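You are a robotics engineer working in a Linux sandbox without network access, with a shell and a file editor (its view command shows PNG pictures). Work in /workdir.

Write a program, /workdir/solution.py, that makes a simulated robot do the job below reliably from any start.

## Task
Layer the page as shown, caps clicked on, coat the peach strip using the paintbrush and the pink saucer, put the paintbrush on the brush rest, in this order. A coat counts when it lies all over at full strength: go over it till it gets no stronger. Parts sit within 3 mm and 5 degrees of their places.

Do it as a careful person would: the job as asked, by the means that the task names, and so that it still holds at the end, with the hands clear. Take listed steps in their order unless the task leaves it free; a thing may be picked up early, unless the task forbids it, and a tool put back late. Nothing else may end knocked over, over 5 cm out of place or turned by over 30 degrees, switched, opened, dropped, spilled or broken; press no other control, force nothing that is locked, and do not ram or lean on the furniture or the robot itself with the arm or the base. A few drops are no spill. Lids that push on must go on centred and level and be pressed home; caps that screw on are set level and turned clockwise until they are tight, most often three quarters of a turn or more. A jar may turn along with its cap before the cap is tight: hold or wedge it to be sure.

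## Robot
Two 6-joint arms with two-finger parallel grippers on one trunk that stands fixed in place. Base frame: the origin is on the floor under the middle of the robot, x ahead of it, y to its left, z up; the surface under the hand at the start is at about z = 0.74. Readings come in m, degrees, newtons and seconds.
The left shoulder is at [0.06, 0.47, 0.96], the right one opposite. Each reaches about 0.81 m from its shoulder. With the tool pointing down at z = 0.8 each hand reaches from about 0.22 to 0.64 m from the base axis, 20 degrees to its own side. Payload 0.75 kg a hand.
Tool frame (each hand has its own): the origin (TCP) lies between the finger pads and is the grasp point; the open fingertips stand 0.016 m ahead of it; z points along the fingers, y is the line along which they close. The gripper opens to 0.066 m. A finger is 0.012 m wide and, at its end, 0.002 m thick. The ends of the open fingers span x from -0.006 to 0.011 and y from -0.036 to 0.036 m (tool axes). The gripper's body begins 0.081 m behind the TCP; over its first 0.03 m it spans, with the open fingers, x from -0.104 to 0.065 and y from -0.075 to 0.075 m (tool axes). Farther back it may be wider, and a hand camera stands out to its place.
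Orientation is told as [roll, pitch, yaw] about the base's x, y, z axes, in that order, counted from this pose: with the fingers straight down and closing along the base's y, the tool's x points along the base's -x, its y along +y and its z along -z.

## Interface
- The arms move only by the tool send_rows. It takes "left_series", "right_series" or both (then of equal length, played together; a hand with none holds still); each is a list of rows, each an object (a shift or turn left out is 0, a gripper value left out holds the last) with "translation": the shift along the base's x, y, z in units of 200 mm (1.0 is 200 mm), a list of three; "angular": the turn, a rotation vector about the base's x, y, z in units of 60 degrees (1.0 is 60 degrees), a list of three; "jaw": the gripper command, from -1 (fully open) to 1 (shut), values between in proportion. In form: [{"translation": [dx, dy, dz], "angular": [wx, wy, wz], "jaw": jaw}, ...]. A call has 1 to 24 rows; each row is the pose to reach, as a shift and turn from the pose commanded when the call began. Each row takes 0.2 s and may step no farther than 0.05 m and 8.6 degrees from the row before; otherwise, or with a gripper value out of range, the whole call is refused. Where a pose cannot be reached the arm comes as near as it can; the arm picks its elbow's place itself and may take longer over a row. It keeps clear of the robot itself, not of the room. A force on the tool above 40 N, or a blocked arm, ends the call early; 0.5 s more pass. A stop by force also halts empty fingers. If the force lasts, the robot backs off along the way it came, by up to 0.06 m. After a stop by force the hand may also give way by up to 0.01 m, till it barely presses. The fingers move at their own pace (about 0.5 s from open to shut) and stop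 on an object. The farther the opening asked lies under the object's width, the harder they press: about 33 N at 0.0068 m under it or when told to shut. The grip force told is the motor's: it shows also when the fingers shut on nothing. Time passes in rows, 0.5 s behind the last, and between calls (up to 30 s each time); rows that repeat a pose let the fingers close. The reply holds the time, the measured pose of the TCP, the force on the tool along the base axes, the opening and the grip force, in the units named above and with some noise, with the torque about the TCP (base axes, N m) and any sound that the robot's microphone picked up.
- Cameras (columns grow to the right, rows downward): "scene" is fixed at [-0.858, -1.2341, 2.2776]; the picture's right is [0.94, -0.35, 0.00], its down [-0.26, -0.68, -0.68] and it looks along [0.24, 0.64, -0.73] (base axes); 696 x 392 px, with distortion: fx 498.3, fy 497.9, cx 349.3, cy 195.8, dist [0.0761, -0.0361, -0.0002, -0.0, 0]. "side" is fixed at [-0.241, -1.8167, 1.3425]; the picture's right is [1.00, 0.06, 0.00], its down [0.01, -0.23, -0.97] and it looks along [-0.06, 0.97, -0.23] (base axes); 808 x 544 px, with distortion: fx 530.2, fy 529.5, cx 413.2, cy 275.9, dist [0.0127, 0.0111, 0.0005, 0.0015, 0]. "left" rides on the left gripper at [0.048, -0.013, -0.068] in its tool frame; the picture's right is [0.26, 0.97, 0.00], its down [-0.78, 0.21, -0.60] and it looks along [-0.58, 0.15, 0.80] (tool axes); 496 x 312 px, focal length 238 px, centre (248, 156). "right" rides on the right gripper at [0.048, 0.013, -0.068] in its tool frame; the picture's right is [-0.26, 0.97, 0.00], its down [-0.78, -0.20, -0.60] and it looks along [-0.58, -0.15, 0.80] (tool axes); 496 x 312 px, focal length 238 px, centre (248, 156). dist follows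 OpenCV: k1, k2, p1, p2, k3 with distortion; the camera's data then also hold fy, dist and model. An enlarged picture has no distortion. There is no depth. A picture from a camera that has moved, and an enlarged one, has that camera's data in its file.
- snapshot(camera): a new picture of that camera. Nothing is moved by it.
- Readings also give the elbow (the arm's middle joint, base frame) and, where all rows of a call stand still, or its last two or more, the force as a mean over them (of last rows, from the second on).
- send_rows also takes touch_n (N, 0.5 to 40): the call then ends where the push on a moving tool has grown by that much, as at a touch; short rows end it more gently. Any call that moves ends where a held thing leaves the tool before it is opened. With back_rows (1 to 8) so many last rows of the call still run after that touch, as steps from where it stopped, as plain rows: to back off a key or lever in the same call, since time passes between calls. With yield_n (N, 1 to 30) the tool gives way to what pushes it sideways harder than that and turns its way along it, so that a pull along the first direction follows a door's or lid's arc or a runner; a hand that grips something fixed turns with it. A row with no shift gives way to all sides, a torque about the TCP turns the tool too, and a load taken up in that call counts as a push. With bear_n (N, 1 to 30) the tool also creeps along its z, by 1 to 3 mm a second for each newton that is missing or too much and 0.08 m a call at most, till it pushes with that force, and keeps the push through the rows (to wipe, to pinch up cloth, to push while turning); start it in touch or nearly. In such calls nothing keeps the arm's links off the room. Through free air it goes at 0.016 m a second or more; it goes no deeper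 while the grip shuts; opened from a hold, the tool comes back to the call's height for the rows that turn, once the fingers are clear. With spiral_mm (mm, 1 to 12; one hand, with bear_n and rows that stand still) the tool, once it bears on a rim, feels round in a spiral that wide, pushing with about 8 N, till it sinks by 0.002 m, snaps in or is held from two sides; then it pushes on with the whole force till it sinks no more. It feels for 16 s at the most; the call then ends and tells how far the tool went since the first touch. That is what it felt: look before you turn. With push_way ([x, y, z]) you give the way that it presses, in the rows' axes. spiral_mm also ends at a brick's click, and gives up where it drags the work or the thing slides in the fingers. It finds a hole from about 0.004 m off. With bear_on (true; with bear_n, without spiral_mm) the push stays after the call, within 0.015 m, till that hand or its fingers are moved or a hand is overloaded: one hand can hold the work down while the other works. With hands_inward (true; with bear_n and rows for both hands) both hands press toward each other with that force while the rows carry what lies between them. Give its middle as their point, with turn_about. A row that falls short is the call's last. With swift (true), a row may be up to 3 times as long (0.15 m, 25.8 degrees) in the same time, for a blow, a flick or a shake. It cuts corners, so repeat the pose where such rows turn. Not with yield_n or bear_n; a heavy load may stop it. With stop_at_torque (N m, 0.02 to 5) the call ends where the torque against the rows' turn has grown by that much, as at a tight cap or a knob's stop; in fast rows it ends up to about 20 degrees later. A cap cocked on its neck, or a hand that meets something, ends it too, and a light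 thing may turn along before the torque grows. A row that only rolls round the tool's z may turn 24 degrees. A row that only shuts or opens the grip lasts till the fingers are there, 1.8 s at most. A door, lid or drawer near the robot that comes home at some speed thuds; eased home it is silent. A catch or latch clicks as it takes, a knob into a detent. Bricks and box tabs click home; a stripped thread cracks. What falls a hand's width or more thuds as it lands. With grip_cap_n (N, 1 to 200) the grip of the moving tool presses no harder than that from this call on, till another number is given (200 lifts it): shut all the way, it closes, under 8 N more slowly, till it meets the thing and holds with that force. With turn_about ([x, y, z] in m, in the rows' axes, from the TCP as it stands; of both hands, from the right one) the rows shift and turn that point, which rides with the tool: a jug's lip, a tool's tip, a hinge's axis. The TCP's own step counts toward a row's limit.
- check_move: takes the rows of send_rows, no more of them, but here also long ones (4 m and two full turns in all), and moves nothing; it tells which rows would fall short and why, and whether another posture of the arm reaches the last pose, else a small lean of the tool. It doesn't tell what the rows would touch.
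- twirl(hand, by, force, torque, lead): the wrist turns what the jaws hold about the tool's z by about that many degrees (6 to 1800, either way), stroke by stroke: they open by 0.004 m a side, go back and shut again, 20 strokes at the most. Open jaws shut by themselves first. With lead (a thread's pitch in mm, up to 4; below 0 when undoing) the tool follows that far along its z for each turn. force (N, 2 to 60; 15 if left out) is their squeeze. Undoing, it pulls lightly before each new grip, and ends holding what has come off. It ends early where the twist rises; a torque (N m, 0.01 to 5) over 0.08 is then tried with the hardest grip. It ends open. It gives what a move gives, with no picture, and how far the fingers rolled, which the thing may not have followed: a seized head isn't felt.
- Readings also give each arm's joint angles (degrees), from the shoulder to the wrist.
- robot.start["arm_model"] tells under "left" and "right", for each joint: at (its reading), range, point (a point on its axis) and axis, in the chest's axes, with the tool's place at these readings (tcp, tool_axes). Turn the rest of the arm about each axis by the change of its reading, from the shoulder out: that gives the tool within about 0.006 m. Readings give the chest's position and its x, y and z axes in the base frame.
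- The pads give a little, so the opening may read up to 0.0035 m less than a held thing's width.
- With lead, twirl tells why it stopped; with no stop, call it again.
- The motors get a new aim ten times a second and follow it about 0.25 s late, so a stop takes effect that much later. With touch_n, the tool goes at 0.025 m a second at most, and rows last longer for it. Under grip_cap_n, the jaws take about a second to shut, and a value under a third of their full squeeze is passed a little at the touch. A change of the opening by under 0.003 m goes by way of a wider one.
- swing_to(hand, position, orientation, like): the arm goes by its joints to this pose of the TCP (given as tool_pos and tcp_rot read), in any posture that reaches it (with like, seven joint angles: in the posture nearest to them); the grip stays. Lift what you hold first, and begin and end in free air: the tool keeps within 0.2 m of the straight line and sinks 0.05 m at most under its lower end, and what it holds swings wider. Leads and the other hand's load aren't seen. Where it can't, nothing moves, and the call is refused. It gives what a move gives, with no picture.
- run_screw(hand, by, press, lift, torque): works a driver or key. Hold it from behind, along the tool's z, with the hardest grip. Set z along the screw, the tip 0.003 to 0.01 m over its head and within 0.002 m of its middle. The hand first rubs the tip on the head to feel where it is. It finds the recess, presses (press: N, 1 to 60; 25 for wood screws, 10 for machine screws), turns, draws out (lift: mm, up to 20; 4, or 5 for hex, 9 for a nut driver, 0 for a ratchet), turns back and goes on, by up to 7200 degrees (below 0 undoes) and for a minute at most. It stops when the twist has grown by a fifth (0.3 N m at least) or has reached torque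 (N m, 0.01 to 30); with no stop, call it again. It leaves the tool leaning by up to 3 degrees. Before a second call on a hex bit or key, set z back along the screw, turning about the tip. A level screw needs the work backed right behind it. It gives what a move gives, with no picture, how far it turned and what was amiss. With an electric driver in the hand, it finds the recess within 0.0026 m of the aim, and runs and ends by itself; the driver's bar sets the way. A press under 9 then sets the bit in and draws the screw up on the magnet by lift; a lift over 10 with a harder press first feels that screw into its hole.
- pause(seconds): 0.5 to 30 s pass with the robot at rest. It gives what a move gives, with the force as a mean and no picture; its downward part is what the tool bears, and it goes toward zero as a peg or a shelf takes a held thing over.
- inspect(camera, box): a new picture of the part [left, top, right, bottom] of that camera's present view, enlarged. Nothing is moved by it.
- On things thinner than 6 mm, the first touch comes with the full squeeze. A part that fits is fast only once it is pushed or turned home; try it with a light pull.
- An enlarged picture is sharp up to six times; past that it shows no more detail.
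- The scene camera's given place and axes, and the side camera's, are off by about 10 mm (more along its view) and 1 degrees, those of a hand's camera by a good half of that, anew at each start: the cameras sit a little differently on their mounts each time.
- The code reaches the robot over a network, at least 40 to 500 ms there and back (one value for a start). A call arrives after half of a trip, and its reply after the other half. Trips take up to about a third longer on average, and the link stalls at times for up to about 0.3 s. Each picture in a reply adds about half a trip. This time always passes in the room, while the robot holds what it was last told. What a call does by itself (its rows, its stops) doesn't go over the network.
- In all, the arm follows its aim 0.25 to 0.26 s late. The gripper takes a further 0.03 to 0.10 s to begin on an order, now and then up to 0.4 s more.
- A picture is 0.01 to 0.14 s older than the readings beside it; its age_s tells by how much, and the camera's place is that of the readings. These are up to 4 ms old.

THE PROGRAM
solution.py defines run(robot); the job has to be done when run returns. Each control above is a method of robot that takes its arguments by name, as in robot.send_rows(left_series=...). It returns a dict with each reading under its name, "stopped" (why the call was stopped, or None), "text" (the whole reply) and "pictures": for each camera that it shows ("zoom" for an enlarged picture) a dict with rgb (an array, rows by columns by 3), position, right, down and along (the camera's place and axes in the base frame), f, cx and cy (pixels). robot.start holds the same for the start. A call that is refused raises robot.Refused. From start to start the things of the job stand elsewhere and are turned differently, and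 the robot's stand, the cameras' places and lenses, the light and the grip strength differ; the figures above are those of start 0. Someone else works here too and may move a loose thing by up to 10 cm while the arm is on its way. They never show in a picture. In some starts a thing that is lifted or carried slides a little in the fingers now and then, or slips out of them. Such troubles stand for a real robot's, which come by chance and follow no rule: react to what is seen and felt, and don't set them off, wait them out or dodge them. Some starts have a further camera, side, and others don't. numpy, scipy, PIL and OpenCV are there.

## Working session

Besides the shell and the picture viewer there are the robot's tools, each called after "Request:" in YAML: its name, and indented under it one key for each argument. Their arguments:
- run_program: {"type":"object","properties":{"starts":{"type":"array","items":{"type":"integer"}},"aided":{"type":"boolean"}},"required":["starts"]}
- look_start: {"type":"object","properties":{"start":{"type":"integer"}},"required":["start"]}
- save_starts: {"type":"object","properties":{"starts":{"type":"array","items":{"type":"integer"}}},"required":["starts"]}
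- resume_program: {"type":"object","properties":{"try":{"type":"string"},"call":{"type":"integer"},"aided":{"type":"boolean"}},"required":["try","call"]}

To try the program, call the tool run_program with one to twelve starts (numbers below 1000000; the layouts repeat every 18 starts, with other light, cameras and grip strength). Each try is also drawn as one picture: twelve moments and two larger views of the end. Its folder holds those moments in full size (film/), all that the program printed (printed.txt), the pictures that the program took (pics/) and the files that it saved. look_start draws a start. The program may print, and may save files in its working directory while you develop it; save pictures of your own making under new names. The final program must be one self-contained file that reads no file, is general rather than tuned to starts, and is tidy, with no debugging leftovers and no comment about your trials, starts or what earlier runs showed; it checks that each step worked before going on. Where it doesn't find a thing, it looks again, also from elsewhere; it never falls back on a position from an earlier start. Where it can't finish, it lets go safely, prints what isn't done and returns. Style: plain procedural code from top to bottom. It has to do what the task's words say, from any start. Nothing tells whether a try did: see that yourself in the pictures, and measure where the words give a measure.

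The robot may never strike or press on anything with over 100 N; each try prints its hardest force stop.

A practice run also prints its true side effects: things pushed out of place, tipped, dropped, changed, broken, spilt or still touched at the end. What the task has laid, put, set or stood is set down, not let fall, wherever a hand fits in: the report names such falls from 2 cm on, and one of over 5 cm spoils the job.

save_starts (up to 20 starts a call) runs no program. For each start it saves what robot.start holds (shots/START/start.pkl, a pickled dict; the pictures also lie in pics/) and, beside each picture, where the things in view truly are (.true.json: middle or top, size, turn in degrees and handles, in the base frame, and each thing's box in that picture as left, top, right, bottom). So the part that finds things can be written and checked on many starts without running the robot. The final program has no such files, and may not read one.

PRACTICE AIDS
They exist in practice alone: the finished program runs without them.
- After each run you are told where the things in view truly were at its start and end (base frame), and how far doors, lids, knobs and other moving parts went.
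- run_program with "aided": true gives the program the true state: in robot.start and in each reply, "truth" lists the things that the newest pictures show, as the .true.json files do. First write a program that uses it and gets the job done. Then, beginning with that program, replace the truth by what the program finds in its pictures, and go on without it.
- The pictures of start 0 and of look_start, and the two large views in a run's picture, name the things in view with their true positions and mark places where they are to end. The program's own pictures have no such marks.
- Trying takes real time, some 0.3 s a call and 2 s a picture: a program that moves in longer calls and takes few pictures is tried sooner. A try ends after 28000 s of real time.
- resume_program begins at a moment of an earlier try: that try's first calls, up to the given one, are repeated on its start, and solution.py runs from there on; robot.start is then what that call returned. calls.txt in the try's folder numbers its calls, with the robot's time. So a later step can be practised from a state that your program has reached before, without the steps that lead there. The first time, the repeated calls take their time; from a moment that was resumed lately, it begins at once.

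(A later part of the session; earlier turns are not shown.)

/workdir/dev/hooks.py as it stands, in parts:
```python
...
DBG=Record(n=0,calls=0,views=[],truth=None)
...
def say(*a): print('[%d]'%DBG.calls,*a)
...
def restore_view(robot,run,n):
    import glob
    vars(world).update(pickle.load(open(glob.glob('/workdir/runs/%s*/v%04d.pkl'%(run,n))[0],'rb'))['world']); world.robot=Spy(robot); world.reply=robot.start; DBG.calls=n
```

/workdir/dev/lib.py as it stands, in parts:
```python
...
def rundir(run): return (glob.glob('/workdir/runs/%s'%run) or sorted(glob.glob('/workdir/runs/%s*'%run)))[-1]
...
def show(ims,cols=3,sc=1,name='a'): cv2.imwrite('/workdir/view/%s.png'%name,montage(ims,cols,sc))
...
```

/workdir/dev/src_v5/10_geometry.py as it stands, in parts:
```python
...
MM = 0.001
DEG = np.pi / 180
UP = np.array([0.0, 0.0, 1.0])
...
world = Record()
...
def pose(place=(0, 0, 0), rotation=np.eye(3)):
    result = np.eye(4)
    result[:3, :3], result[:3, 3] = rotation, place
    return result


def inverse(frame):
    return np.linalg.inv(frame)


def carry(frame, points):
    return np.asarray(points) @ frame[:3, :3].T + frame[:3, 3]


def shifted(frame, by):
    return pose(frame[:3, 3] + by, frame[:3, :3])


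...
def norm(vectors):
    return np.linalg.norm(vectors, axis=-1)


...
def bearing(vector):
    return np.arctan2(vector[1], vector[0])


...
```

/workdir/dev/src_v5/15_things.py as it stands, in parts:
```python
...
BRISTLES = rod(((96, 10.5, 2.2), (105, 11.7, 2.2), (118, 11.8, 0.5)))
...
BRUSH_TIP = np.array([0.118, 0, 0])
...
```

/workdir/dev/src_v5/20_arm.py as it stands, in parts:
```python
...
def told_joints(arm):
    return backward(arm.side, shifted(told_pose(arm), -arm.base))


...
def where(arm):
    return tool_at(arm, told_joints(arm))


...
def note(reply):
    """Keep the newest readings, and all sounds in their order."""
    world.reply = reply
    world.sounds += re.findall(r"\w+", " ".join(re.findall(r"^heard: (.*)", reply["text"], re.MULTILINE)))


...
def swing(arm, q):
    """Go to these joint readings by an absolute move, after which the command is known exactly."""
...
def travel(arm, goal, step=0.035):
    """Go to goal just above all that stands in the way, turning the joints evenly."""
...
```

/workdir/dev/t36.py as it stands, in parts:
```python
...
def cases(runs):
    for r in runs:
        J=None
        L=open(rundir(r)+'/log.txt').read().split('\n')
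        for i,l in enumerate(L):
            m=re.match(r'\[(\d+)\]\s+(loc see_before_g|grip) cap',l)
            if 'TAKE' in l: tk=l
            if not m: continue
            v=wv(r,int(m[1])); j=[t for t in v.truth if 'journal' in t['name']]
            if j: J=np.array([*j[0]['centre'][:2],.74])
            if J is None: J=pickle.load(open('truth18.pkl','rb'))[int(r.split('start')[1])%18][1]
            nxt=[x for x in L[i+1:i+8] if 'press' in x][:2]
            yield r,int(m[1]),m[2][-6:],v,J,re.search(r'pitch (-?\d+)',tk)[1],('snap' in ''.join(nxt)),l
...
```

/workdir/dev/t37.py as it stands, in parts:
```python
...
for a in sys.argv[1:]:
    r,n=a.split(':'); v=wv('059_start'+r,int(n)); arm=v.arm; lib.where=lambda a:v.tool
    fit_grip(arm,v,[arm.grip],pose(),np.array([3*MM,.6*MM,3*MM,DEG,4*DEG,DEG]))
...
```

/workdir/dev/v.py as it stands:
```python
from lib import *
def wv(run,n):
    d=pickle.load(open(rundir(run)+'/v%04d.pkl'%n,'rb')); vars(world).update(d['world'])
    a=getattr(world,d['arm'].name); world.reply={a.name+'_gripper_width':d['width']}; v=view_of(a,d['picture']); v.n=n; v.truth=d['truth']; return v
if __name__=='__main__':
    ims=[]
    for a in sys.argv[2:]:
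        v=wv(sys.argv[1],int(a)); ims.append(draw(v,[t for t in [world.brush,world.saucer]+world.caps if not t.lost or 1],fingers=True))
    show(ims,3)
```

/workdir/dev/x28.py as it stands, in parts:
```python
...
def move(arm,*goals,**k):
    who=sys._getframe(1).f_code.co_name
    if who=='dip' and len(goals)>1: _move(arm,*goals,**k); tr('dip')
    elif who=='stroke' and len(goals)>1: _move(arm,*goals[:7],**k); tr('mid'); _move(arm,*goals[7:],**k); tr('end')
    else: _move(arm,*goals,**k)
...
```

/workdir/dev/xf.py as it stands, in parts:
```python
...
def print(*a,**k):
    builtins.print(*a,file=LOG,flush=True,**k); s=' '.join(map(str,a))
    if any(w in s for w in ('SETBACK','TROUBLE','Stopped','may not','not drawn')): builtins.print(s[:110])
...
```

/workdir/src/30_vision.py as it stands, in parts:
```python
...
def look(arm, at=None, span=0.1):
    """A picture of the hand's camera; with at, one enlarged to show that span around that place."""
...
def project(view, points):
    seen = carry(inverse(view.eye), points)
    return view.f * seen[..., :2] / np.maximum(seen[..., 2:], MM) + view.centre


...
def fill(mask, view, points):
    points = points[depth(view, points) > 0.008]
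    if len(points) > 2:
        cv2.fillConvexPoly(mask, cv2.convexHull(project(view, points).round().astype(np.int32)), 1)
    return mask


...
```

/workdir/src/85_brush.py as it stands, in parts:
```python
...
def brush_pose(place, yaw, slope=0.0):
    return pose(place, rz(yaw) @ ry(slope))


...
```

```bash
cd /workdir; for r in 050 052 054 056 057; do echo "=== $r"; sed -n '/debug hooks/,$p' runs/${r}_start0/solution.py | tail -n 16 | cut -c1-260; grep -v "sight\|settle\|loc " runs/${r}_start0/printed.txt | cut -c1-150 | head -34; done
```

```text
=== 050
Setback.__init__=_si; Trouble.__init__=_si
def tr(tag,J=(.438,.05,.74),cam='right',use=False):
    r=world.robot.snapshot(camera=cam); T={t['name']:t for t in r.get('truth',[])}; arm=world.right
    if 'paintbrush' not in T or 'paintbrush bristles' not in T:
        if cam=='right': return tr(tag,J,'scene',use)
        return say('T',tag,'unseen')
    b,h=T['paintbrush'],T['paintbrush bristles']; c=np.array(b['centre'])-J; p=np.array(h['pivot'])-J; W=where(arm)
    x=(p-c)/norm(p-c); y=np.array(h['axis'],float); y-=x*(x@y); y/=norm(y); y*=np.sign(y@W[:3,1])
    B=pose(p-x*.096,np.array([x,y,np.cross(x,y)]).T); I=inverse(W)@B
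    say('T',tag,'pivot',(p*1e3).round(),'bend',h['now'],'c in tool',(I[:3,3]*1e3).round(),'pitch %.1f'%(np.arcsin(I[2,0])/DEG),'roll %.0f'%(np.arcsin(I[1,2])/DEG),'w',opening(arm),'F',world.reply['right_ft_force'],'vs belief',six(difference(W@inverse(arm.grip)
    if use: arm.grip=inverse(B)@W
    return pose(-BRUSH_TIP)@arm.grip
DBG.deep=1; DBG.most=1; DBG.tr=tr
def run(robot):
    restore(robot,'044',454)
    keep_trying(coat_strip); keep_trying(rest_brush); keep_trying(withdraw)
[454] STEP coat_strip [] t=748
[454] TAKE right brush [  55 -512    9] tilt 3 yaw 30 pitch 17 w 0.03 score 3.50
[460]   held 0.0115 [ 3.3  0.4 -1.3  0.3  0.2  0. ]
[464] SHOWN loaded False grip [10  1 13] pitch 16.3 roll -0 w 0.0115
[465] T shown pivot [  18. -115.   62.] bend 0.1 c in tool [10. -0. 10.] pitch 17.6 roll -1 w 0.0115 F [1.5, 0.6, 0.2] vs belief [ 2.8  0.1  0.5  1.2 
  [468] let go [   2.7 -149.    41.2] F [-0.7, -0.9, 0.7] None w 0.0115 33.6
[473] TAKE right brush [  -7 -148   26] tilt 0 yaw 0 pitch 38 w 0.03 score 6.45
[479]   held 0.0088 [ 0.  -0.5  1.6 -0.1 -0.2 -0. ]
[483] SETBACK the paintbrush sits badly in the fingers
  [485] let go [  -8.2 -149.    33.4] F [-0.9, -1.6, 0.0] None w 0.009 32.7
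[495] FIND brush True [ -10 -144   26] 0 0
[495] TAKE right brush [ -10 -144   26] tilt 0 yaw 0 pitch 37 w 0.03 score 6.45
[500]   held 0.009 [-0.4 -0.9 -0.9 -0.2 -0.2 -0.2]
[504] SETBACK the paintbrush sits badly in the fingers
=== 052
    x=(p-c)/norm(p-c); y=np.array(h['axis'],float); y-=x*(x@y); y/=norm(y); y*=np.sign(np.cross(x,y)[2])
    return pose(p-x*.096,np.array([x,y,np.cross(x,y)]).T),h['now']
def gi(g): return 'pitch %.1f roll %.0f at %s'%(np.arcsin(g[0,2])/DEG,roll_of(g),P(g))
DBG.deep=0
def run(robot):
    restore_view(robot,'051',472); arm=world.right; global settle; settle=_settle
    for x,pitch,below in ((-15,45,8.3),(-15,45,12),(0,45,8.3),(0,45,12),(15,45,8.3),(-15,30,8.3),(15,20,12),(-8,45,15)):
        B,_=tb(); world.brush.pose=B; G=brush_grips([x*MM],[pitch],[below*MM])[0].tool; tool=level_brush(B)@G
        arm.jaw=.03; travel(arm,shifted(tool,.012*UP)); move(arm,tool,step=.005); settle(arm,tool,MM,FINGER_TIP,3); set_jaw(arm,0,200)
        arm.held=world.brush; move(arm,shifted(where(arm),.04*UP)); arm.grip=inverse(tb()[0])@where(arm)
        say('GRIP',x,pitch,below,'lay roll %.0f'%(np.arcsin(B[2,1])/DEG),gi(arm.grip),opening(arm),world.reply['right_finger_force'])
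        for k in range(3):
            a,b=(brush_pose([xx,-.33,BOARD_TOP-.0075],45*DEG,35*DEG)@pose(-BRUSH_TIP)@arm.grip for xx in (.10,.02))
            travel(arm,shifted(a,.02*UP)); move(arm,a,step=.006); move(arm,b,step=.012); B,bend=tb(); old=arm.grip
            arm.grip=inverse(B)@where(arm); say('   bend',bend,gi(arm.grip),opening(arm)); move(arm,shifted(where(arm),.03*UP))
        plan=plan_laying(ON_SUPPORTS,arm.grip,relief(world.brush)); travel(arm,shifted(plan.tool,.012*UP)); move(arm,plan.tool,step=.004); _let_go(arm,.022)
[479] GRIP -15 45 8.3 lay roll -0 pitch 46.1 roll -29 at [-19   2   6] 0.0085 33.1
[483]    bend -12.1 pitch 46.1 roll -29 at [-20   4   5] 0.0085
[488]    bend -10.6 pitch 46.2 roll -29 at [-19   4   5] 0.0085
[493]    bend -15.0 pitch 46.1 roll -29 at [-19   4   5] 0.0085
[504] GRIP -15 45 12 lay roll 0 pitch 45.6 roll -34 at [-16   0   1] 0.0083 32.7
[508]    bend -13.8 pitch 46.5 roll -34 at [-15   0   0] 0.0083
[513]    bend -10.1 pitch 45.4 roll -33 at [-16   1  -1] 0.0083
[518]    bend -13.6 pitch 44.9 roll -33 at [-16   1  -1] 0.0083
[531] GRIP 0 45 8.3 lay roll 0 pitch 45.2 roll -32 at [-5  1  4] 0.009 33.1
[535]    bend -9.2 pitch 44.8 roll -32 at [-5  4  2] 0.009
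[540]    bend -14.2 pitch 43.8 roll -32 at [-5  3  3] 0.009
[545]    bend -11.3 pitch 43.8 roll -31 at [-4  3  3] 0.009
[557] GRIP 0 45 12 lay roll 0 pitch 46.0 roll -30 at [0 2 3] 0.009 32.8
[561]    bend -9.9 pitch 45.9 roll -30 at [-1  2  2] 0.009
[566]    bend -16.2 pitch 44.5 roll -30 at [0 3 2] 0.009
[571]    bend -7.7 pitch 43.4 roll -31 at [0 3 3] 0.009
[584] GRIP 15 45 8.3 lay roll -0 pitch 45.8 roll -9 at [11  0  8] 0.0105 32.4
[588]    bend -13.8 pitch 44.8 roll -10 at [11  2  7] 0.0105
[593]    bend -14.3 pitch 43.5 roll -11 at [11  2  8] 0.0105
[598]    bend 0.1 pitch 35.8 roll -29 at [13  5  8] 0.0095
[612] GRIP -15 30 8.3 lay roll 0 pitch 30.0 roll -35 at [-17   5   9] 0.0085 32.5
[616]    bend -13.0 pitch 29.8 roll -34 at [-17   6   7] 0.0085
[621]    bend -18.0 pitch 29.5 roll -34 at [-18   6   8] 0.0085
[626]    bend -19.1 pitch 29.5 roll -33 at [-17   6   6] 0.0085
[639] GRIP 15 20 12 lay roll 0 pitch 20.8 roll -27 at [16  0  3] 0.009 32.7
[643]    bend -15.2 pitch 20.5 roll -27 at [15  2  1] 0.009
[648]    bend -11.0 pitch 18.6 roll -27 at [16  2  2] 0.009
[653]    bend -14.3 pitch 18.0 roll -27 at [16  2  2] 0.009
[667] GRIP -8 45 15 lay roll 0 pitch 45.4 roll -5 at [-5 -1  3] 0.0107 32.4
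[671]    bend -2.0 pitch 40.9 roll -29 at [-5  2  2] 0.0088
[676]    bend -17.5 pitch 39.7 roll -29 at [-5  2  2] 0.0088
[681]    bend -3.7 pitch 37.7 roll -29 at [-4  3  2] 0.0088
=== 054
    return pose(-BRUSH_TIP)@arm.grip
DBG.J=(.4385,.05,.74)
DBG.deep=1; DBG.most=1; DBG.tr=tr
_move=move
def move(arm,*goals,**k):
    who=sys._getframe(1).f_code.co_name
    if who=='dip' and len(goals)>1: _move(arm,*goals,**k); tr('dip')
    elif who=='stroke' and len(goals)>1: _move(arm,*goals[:6],**k); tr('mid'); _move(arm,*goals[6:],**k); tr('end')
    else: _move(arm,*goals,**k)
def run(robot):
    restore_view(robot,'053',467)
    world.saucer.pose=pose([.496-.4385,-.43,.013],world.saucer.pose[:3,:3]); world.saucer.lost=True
    arm=world.right
    seek(world.saucer); show_brush(); shades()
    for k,d in enumerate((-3,-3,-3,0,0)):
        dip(d*MM); say('LOAD',show_brush()); stroke(0); show_brush(); shades()
  [468] right hand out of reach, approached as far as the arm can: row 7 (row 7: the arm is stretched; short by 0.009 m and 3.0 degrees)
[469] SETBACK something has slipped from the fingers
Traceback (most recent call last):
  File "solution.py", line 1841, in run
    seek(world.saucer); show_brush(); shades()
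    ~~~~^^^^^^^^^^^^^^
  File "solution.py", line 1007, in seek
    if thing.lost and not find(thing, look_around(thing.pose[:3, 3])):
                                      ~~~~~~~~~~~^^^^^^^^^^^^^^^^^^^
  File "solution.py", line 1002, in look_around
    return [look_at(nearer_arm(place), place, 0.27, way) for way in (0, 60, -60)]
            ~~~~~~~^^^^^^^^^^^^^^^^^^^^^^^^^^^^^^^^^^^^^
  File "solution.py", line 995, in look_at
    travel(arm, tool)
    ~~~~~~^^^^^^^^^^^
  File "solution.py", line 441, in travel
    follow(arm, [joints_for(arm, tool) for tool in path])
    ~~~~~~^^^^^^^^^^^^^^^^^^^^^^^^^^^^^^^^^^^^^^^^^^^^^^^
  File "solution.py", line 404, in follow
    send(arm, commands + [commands[-1], command_for(arm, last, AT_REST)], **options)
    ~~~~^^^^^^^^^^^^^^^^^^^^^^^^^^^^^^^^^^^^^^^^^^^^^^^^^^^^^^^^^^^^^^^^^^^^^^^^^^^^
  File "solution.py", line 391, in send
    raise Setback("something has slipped from the fingers")
<run_path>.Setback: something has slipped from the fingers
=== 056
    if use: arm.grip=inverse(B)@W
    return pose(-BRUSH_TIP)@arm.grip
DBG.J=(.4385,.05,.74)
DBG.deep=0; DBG.most=1
locate=_locate; sight=_sight
def run(robot):
    restore_view(robot,'055',477); arm=world.right; s=world.saucer; arm.command=told_pose(arm); swing(arm,told_joints(arm))
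    say(P(s.pose),s.pose[:3,2]); pool=carry(s.pose,POOL).mean(0)
    R=turn(np.cross(UP,s.pose[:3,2]))
    for slope,pen in ((45,3),(45,5),(45,7),(45,9),(45,11),(45,13)):
        tr('pre',use=True)
        tip=pose(pool,R)@brush_pose([0,0,-pen*MM],12*DEG,slope*DEG); T=tip@pose(-BRUSH_TIP)@arm.grip
        travel(arm,shifted(T,.025*UP)); move(arm,T,step=.008); tr('dab %d'%pen)
        move(arm,*[shifted(T,by*MM*tip[:3,1]) for by in (10,-10,10,-10,0)],step=.009); tr('rub')
        move(arm,shifted(where(arm),HOVER*UP),step=.012)
        if show_brush(): break
[478] [  55 -430   14] [-0.0104 -0.2268  0.9739]
[479] T pre pivot [  18 -118   65] bend 0.1 slope 28 pitch 41.4 roll -32 err [ 3.3  2.1 -3.8]
[482] T dab 3 pivot [  40 -437   29] bend -16.4 slope 40 pitch 41.3 roll -31 err [ 0.2 -0.3 -0.3]
[484] T rub pivot [  42 -437   29] bend -14.2 slope 40 pitch 41.4 roll -32 err [ 0.8 -0.5 -0.7]
[488] SHOWN loaded False grip [-26   3   5] pitch 41.3 roll -30 w 0.0083
[489] T pre pivot [  14 -121   69] bend 0.1 slope 24 pitch 40.9 roll -32 err [ 1.4 -0.1 -0.6]
[492] T dab 5 pivot [  41 -435   27] bend -24.3 slope 41 pitch 41.3 roll -32 err [-0.  -0.3 -0.4]
[494] T rub pivot [  42 -436   29] bend -16.6 slope 40 pitch 41.2 roll -31 err [ 0.2 -0.5 -0.5]
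[498] SHOWN loaded False grip [-26   3   5] pitch 40.5 roll -30 w 0.0083
[499] T pre pivot [  11 -121   67] bend 0.1 slope 26 pitch 41.1 roll -31 err [ 1.2 -1.5 -2.1]
[502] T dab 7 pivot [  40 -435   24] bend -30.9 slope 40 pitch 40.8 roll -32 err [0.3 0.4 0.8]
[504] T rub pivot [  44 -434   29] bend -16.0 slope 39 pitch 39.8 roll -31 err [1.2 1.2 1.8]
[508] SHOWN loaded False grip [-26   3   5] pitch 39.6 roll -30 w 0.0083
[509] T pre pivot [  10 -118   69] bend 0.1 slope 24 pitch 40.0 roll -31 err [ 0.6 -1.  -1.6]
[512] T dab 9 pivot [  42 -436   23] bend -31.2 slope 39 pitch 39.3 roll -31 err [0.9 0.2 0.7]
[514] T rub pivot [  44 -434   25] bend -26.1 slope 39 pitch 38.7 roll -31 err [2.3 1.5 1.5]
[518] SHOWN loaded True grip [-26   3   6] pitch 36.6 roll -30 w 0.0083
=== 057
    return pose(-BRUSH_TIP)@arm.grip
DBG.J=(.4385,.05,.74)
DBG.deep=0; DBG.most=1
locate=_locate; sight=_sight
def run(robot):
    restore_view(robot,'055',477); arm=world.right; s=world.saucer; arm.command=told_pose(arm); swing(arm,told_joints(arm))
    say(P(s.pose),s.pose[:3,2]); pool=carry(s.pose,[0,0,.0057])
    R=turn(np.cross(UP,s.pose[:3,2]))
    for slope,pen,rub in ((28,2,1),(28,4,0),(28,4,1),(28,6,0),(28,6,1),(28,8,1)):
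        tr('pre',use=True)
        tip=pose(pool,R)@brush_pose([.008,0,-pen*MM],12*DEG,slope*DEG); T=tip@pose(-BRUSH_TIP)@arm.grip
        travel(arm,shifted(T,.025*UP)); move(arm,T,step=.008); tr('dab %d'%pen)
        if rub: send(arm,[shifted(arm.command,by*MM*tip[:3,1]) for by in (5,10,5,0,-5,-10,-5,0,5,10,5,0,-5,-10,-5,0)]); tr('rub')
        else: note(robot.pause(seconds=3)); tr('pause')
        move(arm,shifted(where(arm),HOVER*UP),step=.012)
        if show_brush(): break
[478] [  55 -430   14] [-0.0104 -0.2268  0.9739]
[479] T pre pivot [  18 -118   65] bend 0.1 slope 28 pitch 41.4 roll -32 err [ 3.3  2.1 -3.8]
[482] T dab 2 pivot [  42 -437   24] bend -13.5 slope 24 pitch 41.4 roll -32 err [ 0.5 -0.1 -1.4]
[484] T rub pivot [  44 -440   24] bend -12.8 slope 24 pitch 41.4 roll -32 err [-0.1 -0.8 -0.9]
[488] SHOWN loaded False grip [-26   3   5] pitch 41.6 roll -30 w 0.0083
[489] T pre pivot [  14 -122   68] bend 0.1 slope 25 pitch 41.5 roll -32 err [ 1.   0.2 -0.8]
[492] T dab 4 pivot [  43 -436   23] bend -16.1 slope 24 pitch 41.7 roll -32 err [ 0.   0.4 -1.3]
[493] T pause pivot [  43 -436   23] bend -15.5 slope 24 pitch 41.7 roll -32 err [ 0.1  0.2 -1.3]
[497] SHOWN loaded False grip [-27   2   4] pitch 40.6 roll -30 w 0.0083
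[498] T pre pivot [  12 -120   65] bend 0.1 slope 25 pitch 41.3 roll -32 err [ 0.6 -2.2 -2.6]
[501] T dab 4 pivot [  43 -437   22] bend -21.2 slope 23 pitch 40.4 roll -32 err [ 0.4 -0.2  0.3]
[503] T rub pivot [  45 -437   25] bend -10.1 slope 22 pitch 39.2 roll -31 err [0.7 0.4 2.5]
[507] SHOWN loaded True grip [-27   3   6] pitch 37.6 roll -30 w 0.0083
```

```bash
cd /workdir/dev; cat > t40.py <<'E'
from v import *
import re
ims=[]
for r in sys.argv[1:]:
  L=[l for l in open(rundir('059_start'+r)+'/log.txt') if 'SHOWN' in l]
  for l in L[:16]:
    n=int(l[1:l.index(']')]); v=wv('059_start'+r,n); arm=world.right; world.reply={}
    T={t['name']:t for t in v.truth}; 
    b=T.get('paintbrush bristles')
    p=project(v,carry(world.brush.pose,[.1,0,0]))
    im=cv2.copyMakeBorder(v.rgb[...,::-1].clip(0,255).astype(np.uint8),99,99,99,99,0); x,y=(p.astype(int)+99); im=im[y-70:y+70,x-85:x+85].copy()
    if im.shape[:2]!=(140,170): im=np.zeros((140,170,3),np.uint8)
    cv2.putText(im,'%s:%d %s'%(r,n,'True' in l),(3,14),0,.5,(0,255,255),1); ims.append(im)
show(ims,8)
E
python3 t40.py 1 3 10
```

```text
(no output)
```

View /workdir/view/a.png

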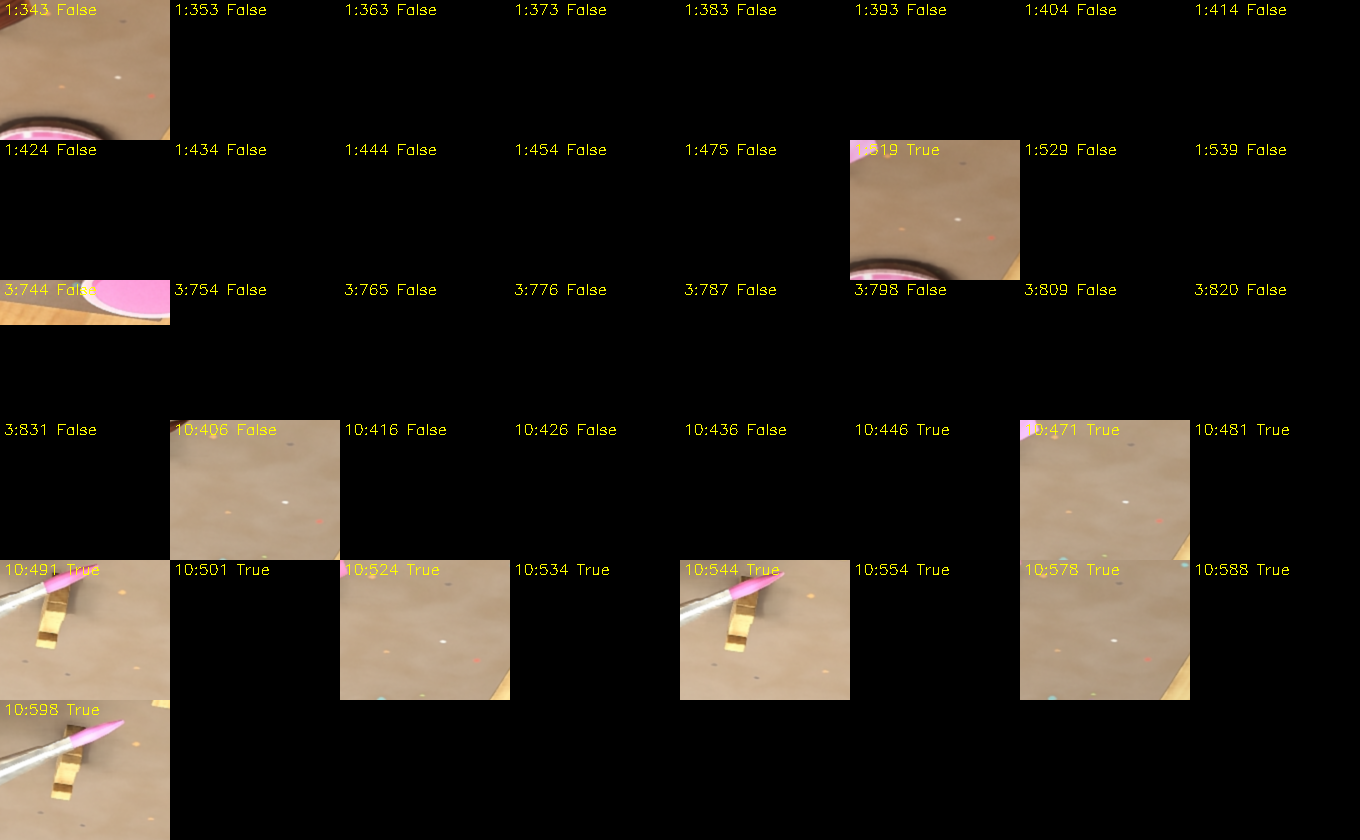

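```bash
cd /workdir/dev; cat > t40.py <<'E'
from v import *
import re
ims=[]
for r in sys.argv[1:]:
  L=[l for l in open(rundir('059_start'+r)+'/log.txt') if 'SHOWN' in l]
  for l in L[:16]:
    n=int(l[1:l.index(']')]); v=wv('059_start'+r,n)
    im=v.rgb[...,::-1].clip(0,255).astype(np.uint8)[66:246,150:350].copy()
    cv2.putText(im,'%s:%d %s'%(r,n,'True' in l),(3,14),0,.5,(0,255,255),1); ims.append(im)
show(ims,7)
E
python3 t40.py 1 3 10
```

```text
(no output)
```

View /workdir/view/a.png

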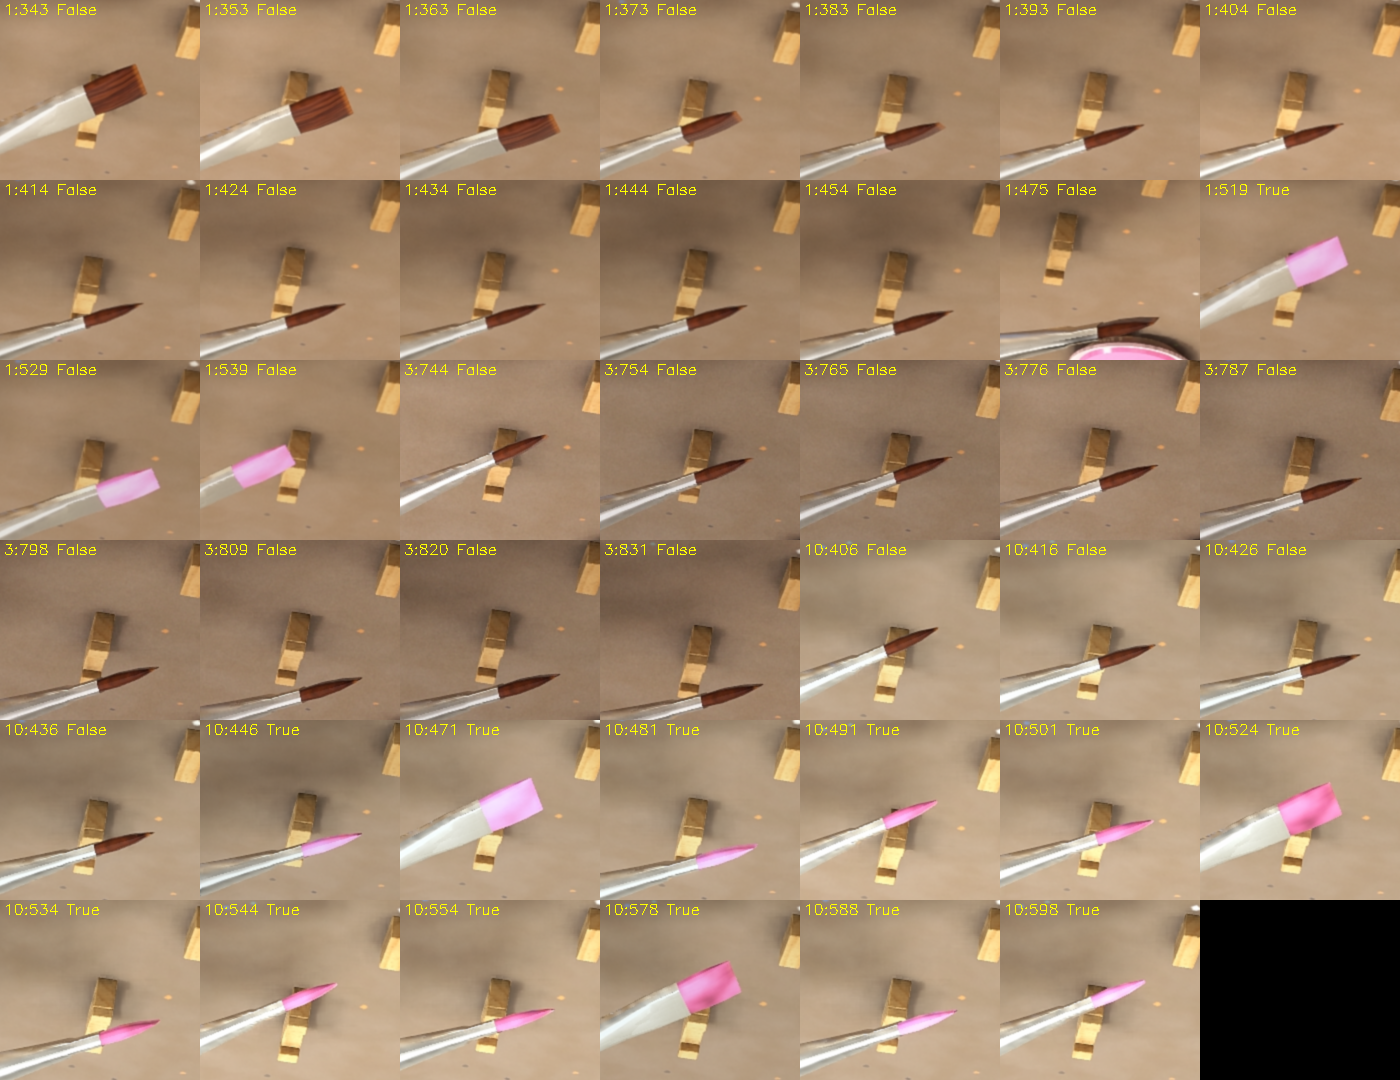

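```bash
cd /workdir/dev; python3 - <<'E'
from v import *
for r,n in (('059_start10',481),('059_start1',353)):
    v=wv(r,n)
    for t in v.truth: print({k:x for k,x in t.items() if k!='box'})
E
grep -n "" ../runs/059_start1/calls.txt | sed -n 344,354p | cut -c1-260;  grep -n "" ../runs/059_start1/calls.txt | sed -n 478,500p | cut -c1-200; cat ../runs/058_start0/printed.txt | grep -v "sight\|settle\|loc " | cut -c1-130 | head -40
```

```text
{'name': 'blue strip', 'centre': [0.49, 0.14, 0.763], 'size': [0.056, 0.2, 0.004], 'yaw': -90.0, 'tilt': 0, 'foot_top_z': [0.761, 0.765]}
{'name': 'blue strip', 'centre': [0.489, 0.06, 0.763], 'size': [0.056, 0.2, 0.004], 'yaw': -90.0, 'tilt': 0, 'foot_top_z': [0.761, 0.765]}
{'name': 'black strip', 'centre': [0.489, 0.14, 0.767], 'size': [0.036, 0.2, 0.004], 'yaw': -90.0, 'tilt': 0, 'foot_top_z': [0.765, 0.769]}
{'name': 'black strip', 'centre': [0.489, 0.06, 0.767], 'size': [0.036, 0.2, 0.004], 'yaw': -90.0, 'tilt': 0, 'foot_top_z': [0.765, 0.769]}
{'name': 'peach strip', 'centre': [0.489, 0.101, 0.771], 'size': [0.058, 0.2, 0.004], 'yaw': -90.0, 'tilt': 0, 'foot_top_z': [0.769, 0.773]}
{'name': 'post cap', 'centre': [0.403, 0.06, 0.776], 'size': [0.014, 0.014, 0.012], 'yaw': -173.0, 'tilt': 0, 'foot_top_z': [0.769, 0.782]}
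{'name': 'post cap', 'centre': [0.575, 0.1, 0.78], 'size': [0.014, 0.014, 0.012], 'yaw': -171.0, 'tilt': 0, 'foot_top_z': [0.773, 0.786]}
{'name': 'post cap', 'centre': [0.403, 0.14, 0.776], 'size': [0.014, 0.014, 0.012], 'yaw': -5.0, 'tilt': 0, 'foot_top_z': [0.769, 0.782]}
{'name': 'post cap', 'centre': [0.575, 0.14, 0.776], 'size': [0.014, 0.014, 0.012], 'yaw': 105.0, 'tilt': 0, 'foot_top_z': [0.769, 0.782]}
{'name': 'post cap', 'centre': [0.575, 0.06, 0.776], 'size': [0.014, 0.014, 0.012], 'yaw': -43.0, 'tilt': 0, 'foot_top_z': [0.769, 0.782]}
{'name': 'post cap', 'centre': [0.403, 0.1, 0.78], 'size': [0.014, 0.014, 0.012], 'yaw': -59.0, 'tilt': 0, 'foot_top_z': [0.773, 0.786]}
{'name': 'paintbrush', 'centre': [0.421, -0.044, 0.856], 'size': [0.192, 0.021, 0.013], 'yaw': 20.0, 'tilt': 34, 'foot_top_z': [0.819, 0.892]}
{'name': 'pink saucer', 'centre': [0.441, -0.41, 0.746], 'size': [0.08, 0.08, 0.013], 'yaw': -107.0, 'tilt': 0, 'foot_top_z': [0.74, 0.753]}
{'name': 'brush rest', 'top': [0.465, -0.135, 0.765], 'size': [0.04, 0.2], 'yaw': 90.0}
{'name': 'paintbrush bristles', 'centre': [0.516, -0.01, 0.828], 'moves': 'turns', 'axis': [-0.16, 0.85, 0.49], 'pivot': [0.509, -0.012, 0.83], 'now': 0.1, 'shut_open': [-45.0, 45.0]}
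{'name': 'journal with brass posts', 'centre': [0.489, 0.1, 0.765], 'size': [0.146, 0.21, 0.032], 'yaw': -90.0, 'tilt': 0, 'foot_top_z': [0.749, 0.781]}
{'name': 'blue strip', 'centre': [0.488, 0.039, 0.763], 'size': [0.056, 0.2, 0.004], 'yaw': -90.0, 'tilt': 0, 'foot_top_z': [0.761, 0.765]}
{'name': 'blue strip', 'centre': [0.489, -0.041, 0.763], 'size': [0.056, 0.2, 0.004], 'yaw': -90.0, 'tilt': 0, 'foot_top_z': [0.761, 0.765]}
{'name': 'black strip', 'centre': [0.488, 0.039, 0.767], 'size': [0.036, 0.2, 0.004], 'yaw': -90.0, 'tilt': 0, 'foot_top_z': [0.765, 0.769]}
{'name': 'black strip', 'centre': [0.488, -0.041, 0.767], 'size': [0.036, 0.2, 0.004], 'yaw': -90.0, 'tilt': 0, 'foot_top_z': [0.765, 0.769]}
{'name': 'peach strip', 'centre': [0.488, -0.002, 0.771], 'size': [0.058, 0.2, 0.004], 'yaw': -90.0, 'tilt': 0, 'foot_top_z': [0.769, 0.773]}
{'name': 'post cap', 'centre': [0.403, -0.041, 0.776], 'size': [0.014, 0.014, 0.012], 'yaw': -140.0, 'tilt': 0, 'foot_top_z': [0.769, 0.782]}
{'name': 'post cap', 'centre': [0.575, -0.041, 0.776], 'size': [0.014, 0.014, 0.012], 'yaw': -174.0, 'tilt': 0, 'foot_top_z': [0.769, 0.782]}
{'name': 'post cap', 'centre': [0.575, 0.039, 0.776], 'size': [0.014, 0.014, 0.012], 'yaw': 132.0, 'tilt': 0, 'foot_top_z': [0.769, 0.782]}
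{'name': 'post cap', 'centre': [0.575, -0.001, 0.78], 'size': [0.014, 0.014, 0.012], 'yaw': -89.0, 'tilt': 0, 'foot_top_z': [0.773, 0.786]}
{'name': 'post cap', 'centre': [0.403, 0.039, 0.776], 'size': [0.014, 0.014, 0.012], 'yaw': 109.0, 'tilt': 0, 'foot_top_z': [0.769, 0.782]}
{'name': 'post cap', 'centre': [0.403, -0.001, 0.78], 'size': [0.014, 0.014, 0.012], 'yaw': -163.0, 'tilt': 0, 'foot_top_z': [0.773, 0.786]}
{'name': 'paintbrush', 'centre': [0.421, -0.145, 0.857], 'size': [0.192, 0.021, 0.013], 'yaw': 20.0, 'tilt': 21, 'foot_top_z': [0.816, 0.898]}
{'name': 'pink saucer', 'centre': [0.575, -0.388, 0.755], 'size': [0.08, 0.08, 0.013], 'yaw': -132.0, 'tilt': 0, 'foot_top_z': [0.749, 0.762]}
{'name': 'brush rest', 'top': [0.465, -0.235, 0.765], 'size': [0.04, 0.2], 'yaw': 90.0}
{'name': 'paintbrush bristles', 'centre': [0.513, -0.112, 0.819], 'moves': 'turns', 'axis': [-0.32, 0.94, 0.05], 'pivot': [0.506, -0.114, 0.822], 'now': 0.1, 'shut_open': [-45.0, 45.0]}
{'name': 'journal with brass posts', 'centre': [0.489, -0.001, 0.765], 'size': [0.146, 0.21, 0.032], 'yaw': -90.0, 'tilt': 0, 'foot_top_z': [0.749, 0.781]}
344:344 511.0 s snapshot
345:345 511.1 s inspect
346:346 515.6 s send_rows
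347:347 515.6 s snapshot
348:348 518.8 s send_rows
349:349 522.0 s send_rows
350:350 523.6 s send_rows
351:351 527.0 s send_rows
352:352 527.1 s snapshot
353:353 527.4 s inspect
354:354 528.0 s snapshot
478:478 746.5 s send_rows
479:479 746.6 s snapshot
480:480 752.1 s send_rows
481:481 753.1 s send_rows
482:482 756.3 s send_rows
483:483 757.8 s send_rows
484:484 761.8 s send_rows
485:485 762.5 s swing_to
486:486 763.3 s send_rows
487:487 764.1 s swing_to
488:488 764.9 s send_rows
489:489 765.7 s swing_to
490:490 766.4 s send_rows
491:491 767.2 s swing_to
492:492 768.0 s send_rows
493:493 768.8 s swing_to
494:494 769.6 s send_rows
495:495 770.5 s swing_to
496:496 771.2 s send_rows
497:497 772.0 s swing_to
498:498 774.4 s send_rows
499:499 775.2 s send_rows
500:500 777.0 s send_rows
[461] FIND saucer True [  55 -430   12] 0 13
[461] STEP coat_strip [] t=767
[461] TAKE right brush [  55 -512    9] tilt 3 yaw 30 pitch 40 w 0.03 score 5.04
[469]   held 0.0083 [ 1.8  0.1 -2.8  0.  -0.1 -0.2]
[473] SHOWN loaded False grip [-27  -4   7] pitch 40.3 roll 30 w 0.0083
[474] T shown pivot [  13 -113   68] bend 0.1 slope 27 pitch 40.4 roll -29 err [ 1.2  0.7 -0.6]
[475]   shades 105/104 107/105 111/104 105/106 104/100 103/103
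[480] T dip pivot [  60 -447   33] bend -16.6 slope 41 pitch 31.3 roll -29 err [14.  -8.1  8.6]
[484] SHOWN loaded True grip [-25   5   8] pitch 31.5 roll -30 w 0.0083
[485] T shown pivot [  23 -122   85] bend 0.1 slope 17 pitch 31.3 roll -28 err [0.5 1.2 0.4]
[485] STROKE 0.0 [(60, 35, 1.9), (70, 35, 2.0)]
[488] T mid pivot [13 -2 40] bend -14.7 slope 34 pitch 30.7 roll -29 err [1.  0.8 0.7]
[493] T end pivot [ 52 -18  44] bend -2.9 slope 33 pitch 29.9 roll -29 err [1.2 2.  1.3]
[497] SHOWN loaded True grip [-25   5   8] pitch 30.9 roll -30 w 0.0083
[498] T shown pivot [  16 -116   72] bend 0.1 slope 24 pitch 30.6 roll -29 err [0.8 1.2 0.2]
[499]   shades 101/102 97/98 98/95 94/94 89/87 64/63
[504] T dip pivot [  48 -435   26] bend -30.1 slope 45 pitch 28.9 roll -28 err [3.3 1.3 1.7]
[508] SHOWN loaded True grip [-25   5   8] pitch 29.4 roll -30 w 0.0083
[509] T shown pivot [  17 -115   74] bend 0.1 slope 24 pitch 29.3 roll -29 err [1.2 0.9 0.3]
[509] STROKE 0.0 [(60, 35, 1.9), (70, 35, 2.0)]
[512] T mid pivot [11 -3 38] bend -20.6 slope 35 pitch 29.3 roll -29 err [1.4 0.3 0.3]
[517] T end pivot [ 52 -18  44] bend -2.9 slope 34 pitch 28.5 roll -29 err [1.3 1.  0.4]
[521] SHOWN loaded True grip [-25   5   8] pitch 29.4 roll -30 w 0.0083
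[522] T shown pivot [  15 -116   73] bend 0.1 slope 24 pitch 28.5 roll -29 err [0.9 0.3 0.8]
[523]   shades 66/66 61/59 62/58 57/58 61/57 64/64
[528] T dip pivot [  51 -432   28] bend -22.8 slope 43 pitch 24.8 roll -29 err [6.2 4.4 4.6]
[532] SHOWN loaded True grip [-25   5   9] pitch 25.4 roll -30 w 0.0083
[533] T shown pivot [  19 -118   78] bend 0.1 slope 21 pitch 25.6 roll -29 err [0.7 1.1 0.2]
[533] STROKE 0.0 [(70, 35, 1.8), (70, 35, 2.0)]
[536] T mid pivot [12 -2 41] bend -12.1 slope 34 pitch 24.9 roll -29 err [1.3 0.6 0.6]
[541] T end pivot [ 56 -21  44] bend -4.8 slope 34 pitch 24.4 roll -29 err [1.  1.4 1. ]
[545] SHOWN loaded True grip [-25   5   8] pitch 25.3 roll -30 w 0.0083
[546] T shown pivot [  16 -116   72] bend 0.1 slope 24 pitch 24.8 roll -29 err [1.3 0.5 0.7]
[547]   shades 65/65 61/59 62/58 56/58 60/57 63/63
CKPT  547
[547] STEP rest_brush [] t=956
  [549] let go [ -48.9 -228.6   40.8] F [-0.6, -0.3, 0.2] None w 0.0083 33.3
CKPT  554
[554] STEP withdraw [] t=976
CKPT  555
```

```bash
cd /workdir/dev; cat mk.sh; cat > dtools.py <<'E'
DBG.deep=0; DBG.most=3; locate=_locate; sight=_sight; settle=_settle
def tb(tag='',use=False,pic=True):
    arm=world.right; W=where(arm)
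    v=look(arm,carry(W@inverse(arm.grip),[.1,0,0]),.12); T={t['name']:t for t in DBG.truth}
    if 'paintbrush bristles' not in T or 'paintbrush' not in T:
        T={t['name']:t for t in world.robot.snapshot(camera='scene')['truth']}
    if 'paintbrush bristles' not in T: return say('unseen')
    b,h=T['paintbrush'],T['paintbrush bristles']; c=np.array(b['centre'])-DBG.J; p=np.array(h['pivot'])-DBG.J
    x=(p-c)/norm(p-c); y=np.array(h['axis'],float); y-=x*(x@y); y/=norm(y); y*=np.sign(y@W[:3,1])
    B=pose(p-x*.096,np.array([x,y,np.cross(x,y)]).T); I=inverse(W)@B
    if 'pink saucer' in T: DBG.S=np.array(T['pink saucer']['centre'])-DBG.J
    col=np.median(v.rgb[fill(np.zeros(v.fingers.shape,np.uint8),v,carry(B,BRISTLES[:24]*[1,.5,.5]))>0],axis=0)
    say(tag,'pivot-S',((p-DBG.S)*1e3).round().astype(int),'bend',h['now'],'slope %.0f'%(-np.arcsin(x[2])/DEG),'broll %.0f'%(np.arcsin(y[2])/DEG),'pitch %.1f'%(np.arcsin(I[2,0])/DEG),'roll %.0f'%(np.arcsin(I[1,2])/DEG),'col',col.round().astype(int),'t %.0f'%world.reply['clock'])
    if use: arm.grip=inverse(B)@W
    return col[2]>col[1]+8 and col[0]>150
E
cat dtools.py > x30.py; cat >> x30.py <<'E'
def run(robot):
    restore_view(robot,'059_start1',345); arm=world.right; swing(arm,told_joints(arm)); DBG.J=(.489,-.001,.74); DBG.S=world.saucer.pose[:3,3]
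    tb('pre',True); pool=DBG.S+[0,0,.005]
    yaw=bearing(pool-arm.shoulder)
    tip=brush_pose(pool,yaw,30*DEG); T=tip@pose(-BRUSH_TIP)@arm.grip
    travel(arm,shifted(T,.015*UP))
    for pen in (-4,0,2,4,6,8,10,12,14):
        move(arm,shifted(T,-pen*MM*UP)); note(robot.pause(seconds=4))
        if tb('pen %d'%pen): break
    move(arm,shifted(T,.03*UP)); tb('up')
E
./mk.sh x30
```

```text
#!/bin/bash
# mk.sh [experiment] : assemble solution.py
cd /workdir; if [ -z "$1" ]; then cat src/*.py > solution.py; else cat src/*.py dev/hooks.py dev/$1.py > solution.py; fi; python3 -c "import ast;ast.parse(open('solution.py').read())"
```

Request:
resume_program:
  try: "059_start1"
  call: 345
  aided: true

```text
start 1: the program ran to its end; ended at 570 s after 32 calls; force stops 0; side effects: page brush was dropped, not set down; paintbrush was let fall 8 cm into its place; picture: runs/060_start1/film.png
truly, at the start (base frame, m): blue strip middle [0.49, 0.225, 0.763], turned -90.0 degrees; blue strip middle [0.49, -0.15, 0.763], turned -90.0 degrees; black strip middle [0.49, 0.305, 0.763], turned -90.0 degrees; black strip middle [0.49, 0.375, 0.763], turned -90.0 degrees; peach strip middle [0.49, 0.138, 0.763], turned -90.0 degrees; post cap middle [0.586, -0.211, 0.755], turned -135.0 degrees; post cap middle [0.389, -0.484, 0.746], turned 69.0 degrees; post cap middle [0.322, -0.239, 0.746], turned -135.0 degrees; post cap middle [0.589, -0.256, 0.755], turned -31.0 degrees; post cap middle [0.333, -0.177, 0.747], turned -97.0 degrees; paintbrush middle [0.467, -0.235, 0.77], turned 0.0 degrees; pink saucer middle [0.575, -0.388, 0.755], turned -132.0 degrees; brush rest top [0.465, -0.235, 0.765], turned 90.0 degrees; journal with brass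 posts middle [0.49, 0.0, 0.765], turned -90.0 degrees; brown work board middle [0.49, 0.0, 0.755], turned -90.0 degrees; paintbrush bristles middle [0.572, -0.235, 0.771], turned to 0.1 degrees (shut -45.0, open 45.0)
truly, at the end (base frame, m): blue strip middle [0.488, 0.039, 0.763], turned -90.0 degrees; blue strip middle [0.489, -0.041, 0.763], turned -90.0 degrees; black strip middle [0.488, 0.039, 0.767], turned -90.0 degrees; black strip middle [0.488, -0.041, 0.767], turned -90.0 degrees; peach strip middle [0.488, -0.002, 0.771], turned -90.0 degrees; post cap middle [0.575, -0.001, 0.78], turned -89.0 degrees; post cap middle [0.403, 0.039, 0.776], turned 109.0 degrees; post cap middle [0.403, -0.001, 0.78], turned -163.0 degrees; paintbrush middle [0.404, -0.148, 0.763], turned 20.0 degrees; pink saucer middle [0.575, -0.388, 0.755], turned -132.0 degrees; brush rest top [0.465, -0.235, 0.765], turned 90.0 degrees; journal with brass posts middle [0.489, -0.001, 0.765], turned -90.0 degrees; brown work board middle [0.49, 0.0, 0.755], turned -90.0 degrees; paintbrush bristles middle [0.502, -0.112, 0.778], turned to 0.1 degrees (shut -45.0, open 45.0)
truly, parts that move: paintbrush bristles turns from -45 (shut) to 45 (open) degrees: 0.1 at the start, 0.1 to 0.1 on the way, 0.1 at the end
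[347] pre pivot-S [-74 274  58] bend 0.1 slope 24 broll 1 pitch 37.3 roll 1 col [100 100  99] t 512
  return _methods._mean(a, axis=axis, dtype=dtype,
  ret = um.true_divide(
solution.py:1829: RuntimeWarning: invalid value encountered in cast
  say(tag,'pivot-S',((p-DBG.S)*1e3).round().astype(int),'bend',h['now'],'slope %.0f'%(-np.arcsin(x[2])/DEG),'broll %.0f'%(np.arcsin(y[2])/DEG),'pitch %.1f'%(np.arcsin(I[2,0])/DEG),'roll %.0f'%(np.arcsin(I[1,2])/DEG),'col',col.round().astype(int),'t %.0f'%world.reply['clock'])
[350] pen -4 pivot-S [-81 273  22] bend 0.1 slope -8 broll -3 pitch -0.9 roll 6 col [-9223372036854775808 -9223372036854775808 -9223372036854775808] t 521
[352] pen 0 pivot-S [-81 273  22] bend 0.1 slope -8 broll -3 pitch -1.0 roll 6 col [-9223372036854775808 -9223372036854775808 -9223372036854775808] t 527
[354] pen 2 pivot-S [-81 273  22] bend 0.1 slope -8 broll -3 pitch -1.0 roll 6 col [-9223372036854775808 -9223372036854775808 -9223372036854775808] t 533
[356] pen 4 pivot-S [-81 273  22] bend 0.1 slope -8 broll -3 pitch -0.8 roll 6 col [-9223372036854775808 -9223372036854775808 -9223372036854775808] t 539
[358] pen 6 pivot-S [-81 273  22] bend 0.1 slope -8 broll -3 pitch -0.9 roll 6 col [-9223372036854775808 -9223372036854775808 -9223372036854775808] t 545
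[360] pen 8 pivot-S [-81 273  22] bend 0.1 slope -8 broll -3 pitch -1.0 roll 5 col [-9223372036854775808 -9223372036854775808 -9223372036854775808] t 551
[362] pen 10 pivot-S [-81 273  22] bend 0.1 slope -8 broll -3 pitch -0.9 roll 5 col [-9223372036854775808 -9223372036854775808 -9223372036854775808] t 557
[364] pen 12 pivot-S [-81 273  22] bend 0.1 slope -8 broll -3 pitch -1.0 roll 6 col [-9223372036854775808 -9223372036854775808 -9223372036854775808] t 562
[366] pen 14 pivot-S [-81 273  22] bend 0.1 slope -8 broll -3 pitch -0.9 roll 6 col [-9223372036854775808 -9223372036854775808 -9223372036854775808] t 568
[368] up pivot-S [-81 273  22] bend 0.1 slope -8 broll -3 pitch -0.9 roll 6 col [-9223372036854775808 -9223372036854775808 -9223372036854775808] t 570
```

```bash
cd /workdir/dev; sed -i "s#glob.glob('/workdir/runs/%s\*/v%04d.pkl'%(run,n))\[0\]#(glob.glob('/workdir/runs/%s/v%04d.pkl'%(run,n)) or glob.glob('/workdir/runs/%s*/v%04d.pkl'%(run,n)))[0]#" hooks.py; tail -2 hooks.py | cut -c1-200; ./mk.sh x30
```

```text
    import glob
    vars(world).update(pickle.load(open((glob.glob('/workdir/runs/%s/v%04d.pkl'%(run,n)) or glob.glob('/workdir/runs/%s*/v%04d.pkl'%(run,n)))[0],'rb'))['world']); world.robot=Spy(robot); world.reply=r
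```

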